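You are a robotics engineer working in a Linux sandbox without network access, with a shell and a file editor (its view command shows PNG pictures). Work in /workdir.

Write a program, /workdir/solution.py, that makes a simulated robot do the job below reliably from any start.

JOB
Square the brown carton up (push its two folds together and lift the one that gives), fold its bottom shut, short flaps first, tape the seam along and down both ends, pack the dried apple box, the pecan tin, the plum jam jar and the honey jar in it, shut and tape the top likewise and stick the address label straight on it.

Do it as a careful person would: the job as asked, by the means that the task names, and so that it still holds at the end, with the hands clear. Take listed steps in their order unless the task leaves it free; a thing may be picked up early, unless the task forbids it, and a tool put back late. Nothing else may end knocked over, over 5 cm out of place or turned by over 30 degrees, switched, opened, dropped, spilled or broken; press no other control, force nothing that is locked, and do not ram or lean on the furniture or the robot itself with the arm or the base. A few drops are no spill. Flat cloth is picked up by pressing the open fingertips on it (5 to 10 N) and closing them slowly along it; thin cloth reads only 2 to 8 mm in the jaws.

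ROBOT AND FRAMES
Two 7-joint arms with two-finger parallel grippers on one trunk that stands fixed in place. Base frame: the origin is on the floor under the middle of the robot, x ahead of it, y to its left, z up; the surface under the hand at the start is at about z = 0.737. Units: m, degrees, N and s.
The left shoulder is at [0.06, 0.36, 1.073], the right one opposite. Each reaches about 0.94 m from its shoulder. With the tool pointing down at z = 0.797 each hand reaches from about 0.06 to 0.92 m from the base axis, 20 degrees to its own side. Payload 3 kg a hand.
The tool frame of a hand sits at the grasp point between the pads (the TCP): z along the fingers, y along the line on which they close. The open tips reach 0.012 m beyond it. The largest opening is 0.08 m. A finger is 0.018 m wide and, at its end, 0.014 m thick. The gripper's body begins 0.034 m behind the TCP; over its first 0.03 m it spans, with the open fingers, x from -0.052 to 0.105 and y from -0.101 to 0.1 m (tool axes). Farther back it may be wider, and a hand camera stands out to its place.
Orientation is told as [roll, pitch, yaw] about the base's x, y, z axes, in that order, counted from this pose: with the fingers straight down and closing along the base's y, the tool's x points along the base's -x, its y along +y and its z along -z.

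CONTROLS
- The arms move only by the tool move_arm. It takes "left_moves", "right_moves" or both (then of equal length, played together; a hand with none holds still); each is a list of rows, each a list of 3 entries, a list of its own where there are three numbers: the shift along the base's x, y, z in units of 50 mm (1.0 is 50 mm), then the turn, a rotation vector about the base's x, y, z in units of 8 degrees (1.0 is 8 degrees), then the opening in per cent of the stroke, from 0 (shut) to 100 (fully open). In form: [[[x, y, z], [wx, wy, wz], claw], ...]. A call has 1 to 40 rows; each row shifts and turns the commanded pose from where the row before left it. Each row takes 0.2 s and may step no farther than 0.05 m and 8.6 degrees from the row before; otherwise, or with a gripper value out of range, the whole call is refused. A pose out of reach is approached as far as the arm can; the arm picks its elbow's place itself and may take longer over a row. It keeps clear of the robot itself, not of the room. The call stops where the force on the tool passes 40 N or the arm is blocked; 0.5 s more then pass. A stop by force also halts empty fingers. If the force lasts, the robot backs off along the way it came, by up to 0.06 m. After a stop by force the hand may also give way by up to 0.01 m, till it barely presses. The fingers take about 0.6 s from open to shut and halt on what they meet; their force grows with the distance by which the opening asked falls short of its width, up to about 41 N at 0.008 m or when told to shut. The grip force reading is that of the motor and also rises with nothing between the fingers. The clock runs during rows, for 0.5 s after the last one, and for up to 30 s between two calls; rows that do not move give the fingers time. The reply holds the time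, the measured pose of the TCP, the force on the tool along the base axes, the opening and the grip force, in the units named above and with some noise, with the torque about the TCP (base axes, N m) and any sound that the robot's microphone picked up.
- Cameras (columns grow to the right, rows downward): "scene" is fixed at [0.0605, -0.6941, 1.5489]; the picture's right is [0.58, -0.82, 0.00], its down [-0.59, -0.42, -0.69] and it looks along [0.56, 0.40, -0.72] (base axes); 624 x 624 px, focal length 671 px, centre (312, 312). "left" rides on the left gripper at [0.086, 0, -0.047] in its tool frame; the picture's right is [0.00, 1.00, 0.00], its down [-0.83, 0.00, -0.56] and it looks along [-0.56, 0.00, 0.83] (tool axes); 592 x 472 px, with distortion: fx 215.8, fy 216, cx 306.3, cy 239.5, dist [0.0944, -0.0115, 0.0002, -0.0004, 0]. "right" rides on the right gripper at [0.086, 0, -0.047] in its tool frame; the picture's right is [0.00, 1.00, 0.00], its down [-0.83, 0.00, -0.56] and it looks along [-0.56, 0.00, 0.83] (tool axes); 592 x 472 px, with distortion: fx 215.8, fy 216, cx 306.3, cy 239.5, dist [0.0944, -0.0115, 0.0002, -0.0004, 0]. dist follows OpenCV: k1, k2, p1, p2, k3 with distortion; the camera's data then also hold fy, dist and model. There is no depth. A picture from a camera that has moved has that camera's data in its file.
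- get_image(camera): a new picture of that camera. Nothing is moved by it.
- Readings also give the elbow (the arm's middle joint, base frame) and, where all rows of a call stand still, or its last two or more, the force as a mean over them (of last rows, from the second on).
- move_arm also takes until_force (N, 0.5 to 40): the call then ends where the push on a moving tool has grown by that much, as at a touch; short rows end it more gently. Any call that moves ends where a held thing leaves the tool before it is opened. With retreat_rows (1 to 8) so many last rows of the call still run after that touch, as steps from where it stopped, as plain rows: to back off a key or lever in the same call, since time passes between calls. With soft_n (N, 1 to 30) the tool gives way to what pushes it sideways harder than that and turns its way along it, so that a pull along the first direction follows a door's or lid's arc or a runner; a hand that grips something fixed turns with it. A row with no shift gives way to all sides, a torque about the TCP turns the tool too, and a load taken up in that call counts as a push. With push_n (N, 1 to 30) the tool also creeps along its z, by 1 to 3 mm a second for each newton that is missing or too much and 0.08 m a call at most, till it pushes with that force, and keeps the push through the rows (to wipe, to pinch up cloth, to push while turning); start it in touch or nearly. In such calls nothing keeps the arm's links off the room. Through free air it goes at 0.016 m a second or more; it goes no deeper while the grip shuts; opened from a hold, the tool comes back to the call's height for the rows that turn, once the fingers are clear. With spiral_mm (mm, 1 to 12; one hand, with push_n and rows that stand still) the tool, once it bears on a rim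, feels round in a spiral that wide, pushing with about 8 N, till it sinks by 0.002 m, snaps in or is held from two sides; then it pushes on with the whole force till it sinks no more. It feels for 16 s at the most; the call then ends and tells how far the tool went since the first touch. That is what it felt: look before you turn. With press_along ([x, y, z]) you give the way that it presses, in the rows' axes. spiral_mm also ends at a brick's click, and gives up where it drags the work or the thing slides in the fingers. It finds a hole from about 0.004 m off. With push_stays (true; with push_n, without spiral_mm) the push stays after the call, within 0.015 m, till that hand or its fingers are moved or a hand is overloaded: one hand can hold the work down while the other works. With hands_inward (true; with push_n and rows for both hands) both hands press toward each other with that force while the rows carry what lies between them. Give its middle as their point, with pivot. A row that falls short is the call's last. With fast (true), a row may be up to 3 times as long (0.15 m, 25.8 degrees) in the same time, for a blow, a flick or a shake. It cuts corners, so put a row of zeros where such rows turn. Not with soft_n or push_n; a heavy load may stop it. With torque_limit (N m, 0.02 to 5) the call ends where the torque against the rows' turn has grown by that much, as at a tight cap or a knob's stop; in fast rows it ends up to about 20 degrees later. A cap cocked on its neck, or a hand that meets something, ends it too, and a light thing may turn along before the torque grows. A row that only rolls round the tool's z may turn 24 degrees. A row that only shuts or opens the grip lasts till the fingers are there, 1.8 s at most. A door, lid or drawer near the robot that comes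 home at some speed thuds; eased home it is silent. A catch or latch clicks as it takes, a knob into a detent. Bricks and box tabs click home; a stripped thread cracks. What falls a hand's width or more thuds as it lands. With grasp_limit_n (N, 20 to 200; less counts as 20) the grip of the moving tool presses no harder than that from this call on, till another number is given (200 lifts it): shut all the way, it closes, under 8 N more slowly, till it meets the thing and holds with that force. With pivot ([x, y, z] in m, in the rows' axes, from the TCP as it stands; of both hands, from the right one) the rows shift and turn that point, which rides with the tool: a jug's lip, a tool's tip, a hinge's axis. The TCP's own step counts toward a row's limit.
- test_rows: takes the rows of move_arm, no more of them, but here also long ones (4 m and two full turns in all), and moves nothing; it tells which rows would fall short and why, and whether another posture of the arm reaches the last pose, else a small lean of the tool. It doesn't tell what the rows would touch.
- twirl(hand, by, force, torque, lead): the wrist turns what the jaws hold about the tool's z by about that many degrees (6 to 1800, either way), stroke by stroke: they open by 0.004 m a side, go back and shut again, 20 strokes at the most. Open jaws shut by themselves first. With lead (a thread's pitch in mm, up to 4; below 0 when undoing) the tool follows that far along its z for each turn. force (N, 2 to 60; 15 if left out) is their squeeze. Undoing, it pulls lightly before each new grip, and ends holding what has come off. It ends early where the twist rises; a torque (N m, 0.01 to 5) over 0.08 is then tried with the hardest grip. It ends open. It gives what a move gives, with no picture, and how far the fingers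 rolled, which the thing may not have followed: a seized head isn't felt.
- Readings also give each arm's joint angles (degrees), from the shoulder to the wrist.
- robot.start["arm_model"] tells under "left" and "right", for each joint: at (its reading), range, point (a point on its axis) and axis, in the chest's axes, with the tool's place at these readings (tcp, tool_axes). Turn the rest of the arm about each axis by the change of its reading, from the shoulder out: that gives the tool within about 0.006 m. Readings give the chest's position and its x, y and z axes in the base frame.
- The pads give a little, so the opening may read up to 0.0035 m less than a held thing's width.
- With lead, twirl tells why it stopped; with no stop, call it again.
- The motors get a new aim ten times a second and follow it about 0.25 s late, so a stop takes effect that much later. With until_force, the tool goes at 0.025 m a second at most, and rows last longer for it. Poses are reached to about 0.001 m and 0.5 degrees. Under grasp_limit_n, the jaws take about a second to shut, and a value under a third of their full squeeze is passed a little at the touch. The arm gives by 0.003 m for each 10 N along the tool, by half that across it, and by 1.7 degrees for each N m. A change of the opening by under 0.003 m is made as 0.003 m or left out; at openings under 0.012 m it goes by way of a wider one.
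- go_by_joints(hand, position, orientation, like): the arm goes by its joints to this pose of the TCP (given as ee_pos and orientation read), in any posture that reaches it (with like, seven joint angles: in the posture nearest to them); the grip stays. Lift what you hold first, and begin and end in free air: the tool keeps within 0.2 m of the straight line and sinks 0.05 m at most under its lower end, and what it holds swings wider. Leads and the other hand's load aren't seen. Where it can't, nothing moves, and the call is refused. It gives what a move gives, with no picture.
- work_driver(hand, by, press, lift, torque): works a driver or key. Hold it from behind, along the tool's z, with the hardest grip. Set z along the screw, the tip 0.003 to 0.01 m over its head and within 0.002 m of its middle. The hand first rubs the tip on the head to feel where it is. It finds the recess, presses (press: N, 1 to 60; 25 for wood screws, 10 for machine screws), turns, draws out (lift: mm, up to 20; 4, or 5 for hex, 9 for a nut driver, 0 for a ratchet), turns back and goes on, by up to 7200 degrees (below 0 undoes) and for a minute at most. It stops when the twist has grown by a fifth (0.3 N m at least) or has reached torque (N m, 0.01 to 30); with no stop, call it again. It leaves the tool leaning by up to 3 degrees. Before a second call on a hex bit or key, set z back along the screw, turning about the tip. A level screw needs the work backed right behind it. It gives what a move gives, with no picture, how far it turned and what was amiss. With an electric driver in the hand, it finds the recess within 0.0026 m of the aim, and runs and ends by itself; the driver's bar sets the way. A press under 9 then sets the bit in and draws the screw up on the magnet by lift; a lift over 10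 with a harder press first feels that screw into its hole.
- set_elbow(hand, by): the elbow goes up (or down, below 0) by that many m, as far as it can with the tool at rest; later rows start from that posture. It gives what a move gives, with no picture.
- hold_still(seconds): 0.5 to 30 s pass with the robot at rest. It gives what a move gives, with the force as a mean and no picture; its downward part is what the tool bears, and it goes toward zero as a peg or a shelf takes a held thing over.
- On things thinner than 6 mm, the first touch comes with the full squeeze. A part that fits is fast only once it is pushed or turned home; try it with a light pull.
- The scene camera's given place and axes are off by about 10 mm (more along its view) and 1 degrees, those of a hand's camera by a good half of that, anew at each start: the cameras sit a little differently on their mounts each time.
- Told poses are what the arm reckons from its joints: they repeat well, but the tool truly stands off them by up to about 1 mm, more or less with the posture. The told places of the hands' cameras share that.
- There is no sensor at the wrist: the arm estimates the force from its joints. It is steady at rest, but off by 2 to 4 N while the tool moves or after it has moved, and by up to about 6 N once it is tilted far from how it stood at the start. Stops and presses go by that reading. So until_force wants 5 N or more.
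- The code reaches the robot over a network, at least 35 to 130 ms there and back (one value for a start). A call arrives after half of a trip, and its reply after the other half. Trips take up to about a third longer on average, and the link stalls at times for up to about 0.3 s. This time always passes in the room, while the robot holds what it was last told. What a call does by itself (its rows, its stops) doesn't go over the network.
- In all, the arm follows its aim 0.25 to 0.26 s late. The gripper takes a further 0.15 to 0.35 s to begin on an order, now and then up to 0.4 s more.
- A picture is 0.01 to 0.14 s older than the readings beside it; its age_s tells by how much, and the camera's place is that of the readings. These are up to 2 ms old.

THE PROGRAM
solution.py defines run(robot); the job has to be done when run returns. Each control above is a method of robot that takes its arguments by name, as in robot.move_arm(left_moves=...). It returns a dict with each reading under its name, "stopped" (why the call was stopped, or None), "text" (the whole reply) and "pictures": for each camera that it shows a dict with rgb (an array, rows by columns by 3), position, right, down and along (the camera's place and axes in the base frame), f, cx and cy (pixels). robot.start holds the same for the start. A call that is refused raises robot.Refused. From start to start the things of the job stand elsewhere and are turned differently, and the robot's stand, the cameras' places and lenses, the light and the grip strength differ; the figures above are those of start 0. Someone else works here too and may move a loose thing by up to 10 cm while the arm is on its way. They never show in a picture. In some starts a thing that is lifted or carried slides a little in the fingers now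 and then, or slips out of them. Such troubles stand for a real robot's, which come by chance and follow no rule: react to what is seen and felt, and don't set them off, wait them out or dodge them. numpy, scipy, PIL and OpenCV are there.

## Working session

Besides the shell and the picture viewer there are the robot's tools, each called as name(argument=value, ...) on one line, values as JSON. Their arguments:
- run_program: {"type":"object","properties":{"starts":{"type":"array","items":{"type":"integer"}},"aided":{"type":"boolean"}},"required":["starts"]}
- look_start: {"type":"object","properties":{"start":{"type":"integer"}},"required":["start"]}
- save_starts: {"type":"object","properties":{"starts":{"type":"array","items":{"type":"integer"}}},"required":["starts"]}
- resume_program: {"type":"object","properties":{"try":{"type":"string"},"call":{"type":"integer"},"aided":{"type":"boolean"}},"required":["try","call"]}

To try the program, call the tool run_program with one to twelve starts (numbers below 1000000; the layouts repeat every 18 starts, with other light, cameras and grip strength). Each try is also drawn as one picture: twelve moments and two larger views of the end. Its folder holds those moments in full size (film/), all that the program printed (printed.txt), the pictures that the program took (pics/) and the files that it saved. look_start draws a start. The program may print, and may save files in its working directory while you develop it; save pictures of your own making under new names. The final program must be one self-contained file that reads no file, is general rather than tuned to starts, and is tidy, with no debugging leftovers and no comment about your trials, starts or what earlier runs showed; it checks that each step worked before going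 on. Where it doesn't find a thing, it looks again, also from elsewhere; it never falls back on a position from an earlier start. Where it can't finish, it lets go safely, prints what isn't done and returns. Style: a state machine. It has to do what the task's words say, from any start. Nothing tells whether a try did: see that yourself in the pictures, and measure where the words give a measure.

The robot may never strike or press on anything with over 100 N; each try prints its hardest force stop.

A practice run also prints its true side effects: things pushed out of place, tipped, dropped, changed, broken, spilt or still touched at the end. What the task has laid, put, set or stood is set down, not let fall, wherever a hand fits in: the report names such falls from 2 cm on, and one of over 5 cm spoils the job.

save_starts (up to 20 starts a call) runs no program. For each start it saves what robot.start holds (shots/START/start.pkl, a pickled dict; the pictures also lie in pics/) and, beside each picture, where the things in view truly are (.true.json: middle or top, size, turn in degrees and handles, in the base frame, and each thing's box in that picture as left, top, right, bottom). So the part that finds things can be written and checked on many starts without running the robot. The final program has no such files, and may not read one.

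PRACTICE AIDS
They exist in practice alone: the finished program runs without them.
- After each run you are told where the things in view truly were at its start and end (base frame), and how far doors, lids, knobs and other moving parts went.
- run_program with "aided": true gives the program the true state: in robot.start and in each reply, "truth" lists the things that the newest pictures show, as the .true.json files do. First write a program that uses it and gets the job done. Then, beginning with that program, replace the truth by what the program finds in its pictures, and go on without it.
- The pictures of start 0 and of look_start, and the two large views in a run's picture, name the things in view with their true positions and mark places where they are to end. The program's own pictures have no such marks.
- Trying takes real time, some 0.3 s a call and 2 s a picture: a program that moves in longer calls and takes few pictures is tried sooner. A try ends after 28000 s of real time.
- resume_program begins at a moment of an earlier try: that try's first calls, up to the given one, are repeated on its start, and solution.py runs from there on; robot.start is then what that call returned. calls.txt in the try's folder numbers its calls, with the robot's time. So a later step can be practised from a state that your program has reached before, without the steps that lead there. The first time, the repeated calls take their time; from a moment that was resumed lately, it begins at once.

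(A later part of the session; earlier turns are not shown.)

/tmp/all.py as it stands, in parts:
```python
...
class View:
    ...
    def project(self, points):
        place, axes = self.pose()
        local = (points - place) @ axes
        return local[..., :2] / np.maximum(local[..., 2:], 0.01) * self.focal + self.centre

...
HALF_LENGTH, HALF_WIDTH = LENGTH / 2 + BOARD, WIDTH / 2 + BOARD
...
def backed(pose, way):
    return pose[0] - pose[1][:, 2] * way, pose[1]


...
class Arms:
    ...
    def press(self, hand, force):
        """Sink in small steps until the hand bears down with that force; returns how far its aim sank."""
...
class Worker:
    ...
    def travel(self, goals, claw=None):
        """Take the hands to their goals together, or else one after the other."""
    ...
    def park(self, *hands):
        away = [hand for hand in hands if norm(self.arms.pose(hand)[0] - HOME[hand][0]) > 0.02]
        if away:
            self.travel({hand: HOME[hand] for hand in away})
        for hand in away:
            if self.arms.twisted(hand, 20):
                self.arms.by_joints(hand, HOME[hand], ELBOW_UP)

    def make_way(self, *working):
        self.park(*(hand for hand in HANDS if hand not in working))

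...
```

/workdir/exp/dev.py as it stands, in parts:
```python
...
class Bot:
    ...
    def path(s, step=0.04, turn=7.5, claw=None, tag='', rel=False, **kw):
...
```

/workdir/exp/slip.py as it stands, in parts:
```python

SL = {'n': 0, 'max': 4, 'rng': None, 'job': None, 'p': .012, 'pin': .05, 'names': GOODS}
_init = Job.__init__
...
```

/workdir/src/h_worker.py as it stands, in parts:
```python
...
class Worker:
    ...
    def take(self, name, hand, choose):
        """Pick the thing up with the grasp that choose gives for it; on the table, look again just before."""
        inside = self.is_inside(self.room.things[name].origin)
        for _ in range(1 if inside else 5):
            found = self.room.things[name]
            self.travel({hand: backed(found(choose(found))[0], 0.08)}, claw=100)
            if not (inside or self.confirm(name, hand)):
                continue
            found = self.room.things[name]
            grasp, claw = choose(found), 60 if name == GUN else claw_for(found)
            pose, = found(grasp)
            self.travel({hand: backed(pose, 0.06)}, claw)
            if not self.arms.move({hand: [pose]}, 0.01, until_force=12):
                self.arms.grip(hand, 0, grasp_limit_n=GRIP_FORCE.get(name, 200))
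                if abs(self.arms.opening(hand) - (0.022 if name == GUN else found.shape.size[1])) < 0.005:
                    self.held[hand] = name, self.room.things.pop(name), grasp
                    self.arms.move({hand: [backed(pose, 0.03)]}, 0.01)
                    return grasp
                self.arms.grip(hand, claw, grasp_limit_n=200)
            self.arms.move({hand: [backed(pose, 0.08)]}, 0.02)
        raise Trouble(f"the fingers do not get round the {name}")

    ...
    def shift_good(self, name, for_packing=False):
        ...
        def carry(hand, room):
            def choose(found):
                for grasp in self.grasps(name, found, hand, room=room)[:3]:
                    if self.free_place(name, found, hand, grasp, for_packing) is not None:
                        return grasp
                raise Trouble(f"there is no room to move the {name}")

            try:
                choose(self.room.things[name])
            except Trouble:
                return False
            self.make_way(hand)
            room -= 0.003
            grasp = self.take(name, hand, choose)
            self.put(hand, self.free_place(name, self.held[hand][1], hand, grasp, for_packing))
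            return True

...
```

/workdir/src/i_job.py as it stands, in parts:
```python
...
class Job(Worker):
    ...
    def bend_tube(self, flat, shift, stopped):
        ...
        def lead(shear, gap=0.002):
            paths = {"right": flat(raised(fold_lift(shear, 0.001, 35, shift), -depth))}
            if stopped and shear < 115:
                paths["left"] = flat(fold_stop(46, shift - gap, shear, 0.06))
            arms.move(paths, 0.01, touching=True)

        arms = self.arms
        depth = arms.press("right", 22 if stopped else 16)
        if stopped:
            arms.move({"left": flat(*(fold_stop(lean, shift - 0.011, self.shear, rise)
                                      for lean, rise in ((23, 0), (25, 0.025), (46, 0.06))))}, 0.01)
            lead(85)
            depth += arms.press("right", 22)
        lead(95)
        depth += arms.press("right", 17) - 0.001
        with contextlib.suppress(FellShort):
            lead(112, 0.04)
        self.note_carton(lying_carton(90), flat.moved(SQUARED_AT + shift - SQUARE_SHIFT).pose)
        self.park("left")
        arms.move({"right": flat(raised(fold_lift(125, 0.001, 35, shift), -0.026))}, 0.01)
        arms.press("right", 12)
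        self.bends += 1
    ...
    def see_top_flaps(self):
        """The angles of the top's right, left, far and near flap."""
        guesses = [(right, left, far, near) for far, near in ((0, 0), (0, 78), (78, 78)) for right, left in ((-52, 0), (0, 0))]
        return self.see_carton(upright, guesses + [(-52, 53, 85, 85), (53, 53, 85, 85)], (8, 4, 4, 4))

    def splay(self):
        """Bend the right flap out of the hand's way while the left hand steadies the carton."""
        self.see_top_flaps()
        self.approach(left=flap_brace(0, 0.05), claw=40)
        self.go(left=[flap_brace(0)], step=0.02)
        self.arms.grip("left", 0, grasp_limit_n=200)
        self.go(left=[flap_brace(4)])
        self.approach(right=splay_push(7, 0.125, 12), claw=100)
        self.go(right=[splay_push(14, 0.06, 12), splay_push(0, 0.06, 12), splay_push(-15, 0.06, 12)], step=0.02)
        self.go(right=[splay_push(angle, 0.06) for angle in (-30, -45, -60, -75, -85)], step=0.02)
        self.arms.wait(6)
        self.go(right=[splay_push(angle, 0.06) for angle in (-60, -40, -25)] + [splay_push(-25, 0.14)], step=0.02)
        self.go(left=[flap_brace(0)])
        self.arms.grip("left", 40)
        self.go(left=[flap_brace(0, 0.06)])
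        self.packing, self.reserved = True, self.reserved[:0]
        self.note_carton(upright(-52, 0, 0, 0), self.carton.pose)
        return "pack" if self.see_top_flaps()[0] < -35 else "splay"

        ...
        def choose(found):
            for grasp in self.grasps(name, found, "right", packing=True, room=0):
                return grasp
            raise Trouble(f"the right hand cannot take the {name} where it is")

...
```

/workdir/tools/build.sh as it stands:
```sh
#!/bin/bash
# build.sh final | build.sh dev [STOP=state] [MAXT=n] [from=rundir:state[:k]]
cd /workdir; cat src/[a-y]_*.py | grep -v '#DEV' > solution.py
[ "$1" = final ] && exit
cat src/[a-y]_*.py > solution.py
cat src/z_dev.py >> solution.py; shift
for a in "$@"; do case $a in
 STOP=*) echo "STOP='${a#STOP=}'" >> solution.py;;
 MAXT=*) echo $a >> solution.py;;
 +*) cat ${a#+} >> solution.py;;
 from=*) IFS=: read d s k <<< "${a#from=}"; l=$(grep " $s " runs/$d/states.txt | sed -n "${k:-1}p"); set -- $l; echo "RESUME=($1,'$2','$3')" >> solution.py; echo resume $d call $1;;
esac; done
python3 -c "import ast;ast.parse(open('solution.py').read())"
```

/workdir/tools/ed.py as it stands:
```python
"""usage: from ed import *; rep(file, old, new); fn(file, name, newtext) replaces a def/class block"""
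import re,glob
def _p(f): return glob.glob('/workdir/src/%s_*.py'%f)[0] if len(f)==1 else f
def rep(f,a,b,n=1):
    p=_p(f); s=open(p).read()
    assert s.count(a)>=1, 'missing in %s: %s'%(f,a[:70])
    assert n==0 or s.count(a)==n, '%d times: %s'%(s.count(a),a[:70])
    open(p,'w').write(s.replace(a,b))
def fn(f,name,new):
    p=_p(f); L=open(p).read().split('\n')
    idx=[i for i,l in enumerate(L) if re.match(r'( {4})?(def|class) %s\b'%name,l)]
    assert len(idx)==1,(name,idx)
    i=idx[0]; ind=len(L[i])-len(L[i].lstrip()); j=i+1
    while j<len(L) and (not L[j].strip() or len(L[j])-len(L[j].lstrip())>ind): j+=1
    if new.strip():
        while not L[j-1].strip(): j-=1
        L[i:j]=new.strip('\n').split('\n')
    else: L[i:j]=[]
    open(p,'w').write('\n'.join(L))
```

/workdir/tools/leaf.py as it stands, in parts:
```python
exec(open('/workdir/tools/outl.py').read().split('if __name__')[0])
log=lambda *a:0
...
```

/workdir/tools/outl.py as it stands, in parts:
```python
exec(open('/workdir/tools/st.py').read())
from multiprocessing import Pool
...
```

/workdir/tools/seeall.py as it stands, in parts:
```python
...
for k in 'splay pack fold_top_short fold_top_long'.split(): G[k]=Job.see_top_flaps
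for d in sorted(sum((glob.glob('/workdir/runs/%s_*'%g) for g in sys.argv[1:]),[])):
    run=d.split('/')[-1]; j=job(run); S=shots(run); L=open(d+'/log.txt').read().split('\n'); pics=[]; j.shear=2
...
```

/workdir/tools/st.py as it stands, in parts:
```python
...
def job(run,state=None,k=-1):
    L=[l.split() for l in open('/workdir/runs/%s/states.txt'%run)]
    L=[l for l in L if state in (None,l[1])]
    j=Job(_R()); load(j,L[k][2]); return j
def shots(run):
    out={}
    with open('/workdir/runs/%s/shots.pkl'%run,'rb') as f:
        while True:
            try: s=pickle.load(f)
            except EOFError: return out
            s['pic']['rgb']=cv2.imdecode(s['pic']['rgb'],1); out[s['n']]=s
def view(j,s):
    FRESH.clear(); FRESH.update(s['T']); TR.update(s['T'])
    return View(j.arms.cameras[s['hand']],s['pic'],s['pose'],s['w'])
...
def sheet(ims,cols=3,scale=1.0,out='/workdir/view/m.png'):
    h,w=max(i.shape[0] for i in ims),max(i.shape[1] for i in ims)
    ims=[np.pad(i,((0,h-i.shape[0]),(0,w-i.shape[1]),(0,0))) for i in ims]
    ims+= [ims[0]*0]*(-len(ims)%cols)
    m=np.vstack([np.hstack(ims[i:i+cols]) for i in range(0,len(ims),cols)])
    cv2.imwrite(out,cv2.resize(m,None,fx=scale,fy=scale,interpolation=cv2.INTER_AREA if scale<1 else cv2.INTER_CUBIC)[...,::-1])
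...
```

```bash
cd /workdir && awk '/== square/{p=1} /TROUBLE/{if(p)exit} p' runs/078_start1095/log.txt | tail -7 | sed -E 's/ w40//g; s/ t0//; s/_tube//' | cut -c1-150; for d in runs/078_*; do grep -E "^#[0-9]+ fold " $d/log.txt | head -3 | sed -E 's/.* F([-0-9,]+) w40.*lw([0-9]+).*/\1@\2/' | tr '\n' ' '; echo; done; grep -h "see carton" runs/078_start1095/log.txt | sed -E 's/.*trust ([0-9.]+).*/\1/' | tr '\n' ' '; grep -h "^==" runs/078_start1095/log.txt | awk '{printf "%s%s ", $2,$3}'
```

```text
   see carton 0.614,-0.287,-96.268 [2.] trust 0.63 err 1,1 | lw2
#111 >open L 638,-65,824 F1,2,1 | R 590,-507,826 F0,2,-0 lw2   
#112 open L 638,-67,765 F3,2,0 | R 590,-508,765 F-0,1,0 lw2   
#113 fold R 592,-486,765 F-2,-12,3 e5 lw2   
#114 fold R 592,-480,785 F-3,-20,-1 e5 lw2   
#115 fold R 593,-476,815 F-1,-18,1 lw2   
#116 open L 640,-60,764 F1,4,2 e7 | R 595,-474,829 F0,-2,0 e17 lw18  !! stopped in row 4 (right hand): the force on the tool passed its limit at 40 N 
-1,-12,2@2 -2,-19,4@8 -1,-14,2@19 
1,-13,1@2 2,-23,0@8 2,-17,2@19 
3,-10,2@2 4,-19,4@8 2,-13,4@19 
-2,-12,1@2 -4,-20,2@8 -2,-13,2@19 
1,-17,2@2 4,-28,3@8 2,-17,2@19 
-2,-12,2@2 -2,-24,1@8 -2,-16,2@19 
-2,-14,4@2 -2,-22,3@8 -3,-14,3@19 
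-1,-12,2@2 1,-21,1@8 0,-16,3@19 
-2,-12,3@2 -3,-20,-1@2 -1,-18,1@2 
-1,-14,4@2 0,-28,2@8 1,-19,2@19 
0.92 0.78 0.64 0.63 0.55 0.58 0.57 0.63 0.65 0.63 0.66 0.79 0.75 0.85 0.82 0.81 0.81 0.82 0.83 0.85 0.84 0.83 0.84 0.84 0.83 0.84 0.88 0.90 0.89 survey@0 lay_out@24 lay_out@76 lay_out@93 square@107 square@121 lay_out@124 square@151 square@184 stand@187 stand@201 fold_bottom_short@204 turn@213 turn@224 fold_bottom_long@227 tape_bottom@237 tape_bottom@296 flip@306 flip@328 splay@331 pack@349 check_packed@377 pack@379 pack@393 check_packed@418 pack@420 pack@433 check_packed@453 pack@455 pack@469 check_packed@487 fold_top_short@489 fold_top_long@521 tape_top@550 tape_top@611 label@621 press_label@644 
```

```bash
cd /workdir && cat > /tmp/e.py <<'EOF'
import sys; sys.path.insert(0,'/workdir/tools')
from ed import *
rep('i','''            lead(85)
            depth += arms.press("right", 22)
''','''            depth -= 0.0015
            lead(85)
            depth += arms.press("right", 15)
''')
rep('h','''            found = self.room.things[name]
            self.travel({hand: backed(found(choose(found))[0], 0.08)}, claw=100)
''','''            found = self.room.things[name]
            self.make_way(hand)
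            self.travel({hand: backed(found(choose(found))[0], 0.08)}, claw=100)
''')
rep('h','''            self.make_way(hand)
            room -= 0.003
''','''            room -= 0.003
''')
rep('i','''        self.see_top_flaps()
        self.park("left")
        grasp = self.take''','''        self.see_top_flaps()
        grasp = self.take''')
EOF
python3 /tmp/e.py; ls runs/078_start1080/film
```

```text
00_0s.png
01_44s.png
02_89s.png
03_132s.png
04_187s.png
05_276s.png
06_387s.png
07_539s.png
08_742s.png
09_874s.png
10_1024s.png
11_1161s.png
```

View /workdir/runs/078_start1080/film.png

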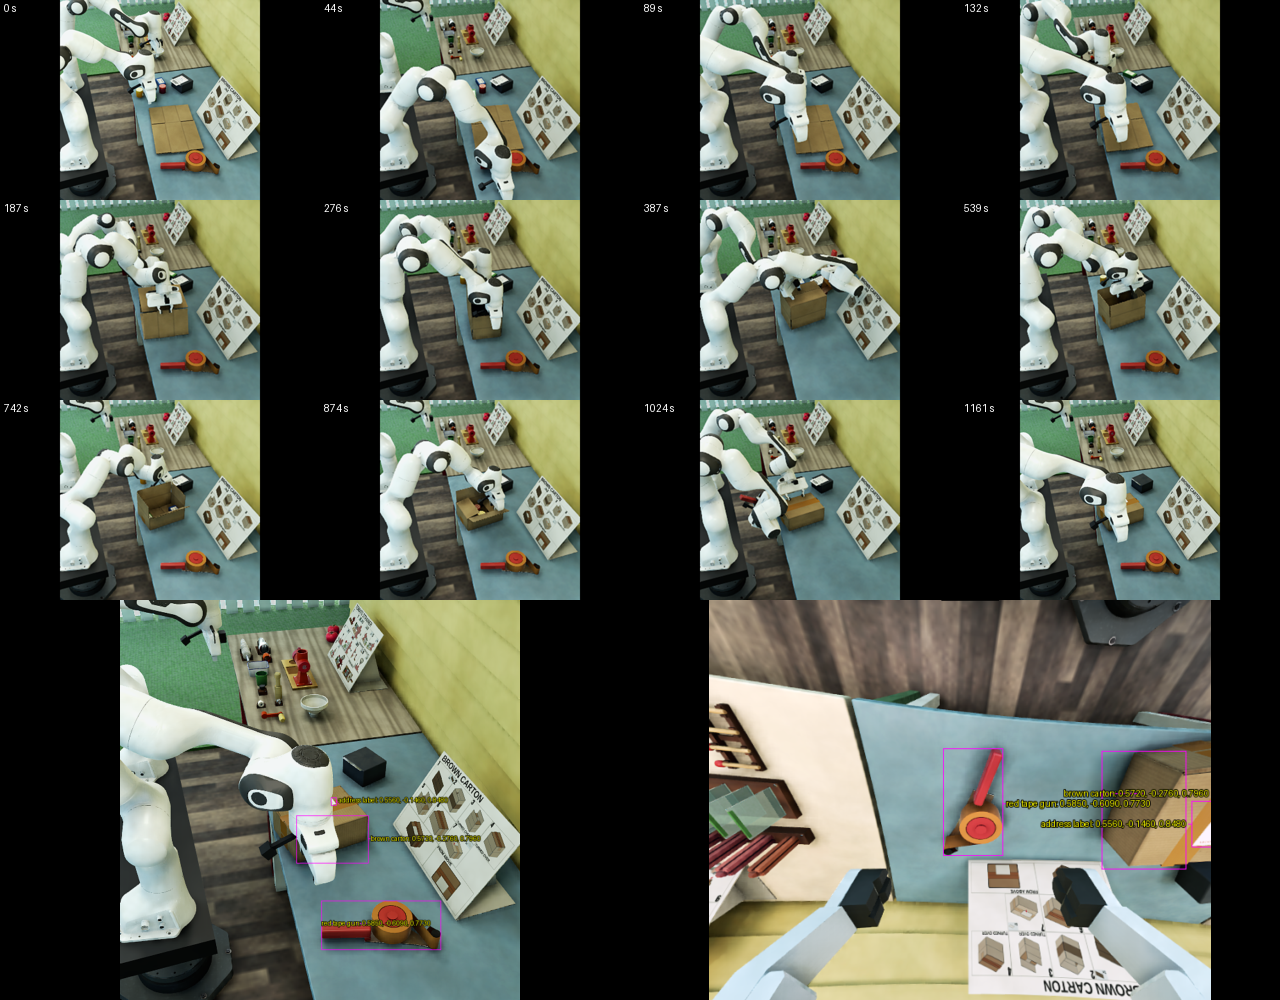

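```bash
cd /workdir && cat > tools/tabs.py <<'EOF'
"""tabs.py RUN : rectified end walls (near, far) and top from the last tape check and last label look"""
exec(open('/workdir/tools/st.py').read())
log=lambda *a:0
ims=[]
def rect(v,c,pts):
    p=v.project(c.origin+pts@c.axes.T).astype(np.float32)
    return np.clip(cv2.remap(v.rgb,p[...,0],p[...,1],cv2.INTER_CUBIC),0,255).astype(np.uint8)
for d in sorted(glob.glob('/workdir/runs/%s_*'%sys.argv[1])):
    run=d.split('/')[-1]; j=job(run); S=shots(run); c=j.carton
    T=[s for s in S.values() if s['state']=='tape_top' and s['hand']=='right']
    if len(T)<3: continue
    T=T[-3:-1]
    y,z=np.meshgrid(np.arange(.06,-.06,-.001),np.arange(.115,-.005,-.001))
    row=[rect(view(j,s),c,np.stack([x+0*y,y,z],-1)) for s,x in zip(T,(-HALF_LENGTH,HALF_LENGTH))]
    for r in row:
        for k in range(10,120,10): r[k,:6]=255
    x,y=np.meshgrid(np.arange(-.14,.14,1/600),np.linspace(.1,-.1,120))
    row.append(rect(view(j,list(S.values())[-1]),c,np.stack([x,y,0*x+.105],-1)))
    ims.append(cv2.putText(np.hstack(row),run[9:],(10,115),0,.4,(255,255,0)))
sheet(ims,2,1.5)
EOF
python3 tools/tabs.py 078
```

```text
(no output)
```

View /workdir/view/m.png

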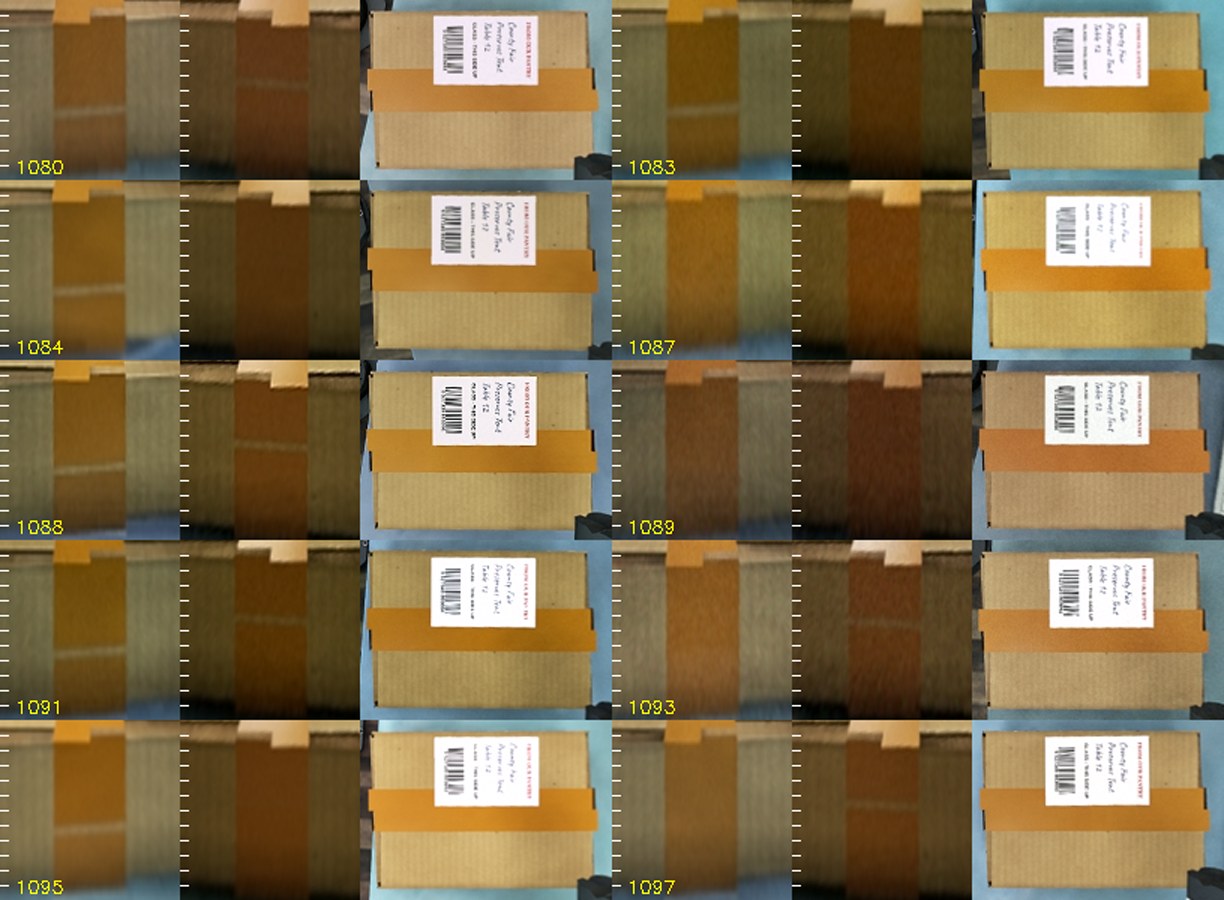

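```bash
cd /workdir && ls -d runs/06[3-9]_* runs/07[0-38]_* | wc -l; grep -H "^#.*left the tool" runs/06[3-9]_*/log.txt runs/07[0-38]_*/log.txt | sed -E 's#runs/##; s#_start# #; s#/log.txt:# #; s/ F[-0-9,]+//; s/ [a-z]{2,3}-?[0-9]+\b//g; s/ c[-0-9,]+ y-?[0-9]+ t[0-9]+//; s/\((right|left) hand.*//; s/stopped in//' | cut -c1-110
```

```text
61
063 22 #56 >put L 580,178,895 w46 e295 !! heard: thud  row 6 
068 1003 #39 take L 523,58,813 w40 !!  row 4 
068 1063 #292 >approach R 613,-92,982 w37 e214 !! heard: thud  row 17 
070 1004 #279 >approach R 558,-668,863 w0 e505 !!  row 4 
071 1004 #652 >approach R 637,-448,1010 w0 !!  row 24 
071 1040 #386 >approach R 542,-2,925 w0 e302 !!  row 6 
071 1040 #404 >approach R 531,-134,979 w36 e164 !! heard: thud  row 21 
072 1004 #351 take R 635,102,820 w40  !!  row 4 
073 1028 #65 >put L 602,182,894 w0 e250 !!  row 4 
073 1033 #175 >approach R 593,-580,938 w0 e622 !! heard: thud  row 5 
073 1036 #475 take R 626,-516,790 w0 !!  row 3 
078 1084 #47 take L 564,149,787 w32 !!  row 4 
078 1097 #37 take L 395,6,823 w28 !!  row 4 
```

```bash
cd /workdir && sed -i "s/'max': 4, 'rng': None, 'job': None, 'p': .012, 'pin': .05/'max': 3, 'rng': None, 'job': None, 'p': .02, 'pin': .025/" exp/slip.py && tools/build.sh dev MAXT=9 STOP=tape_top +exp/slip.py
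```

```text
(no output)
```

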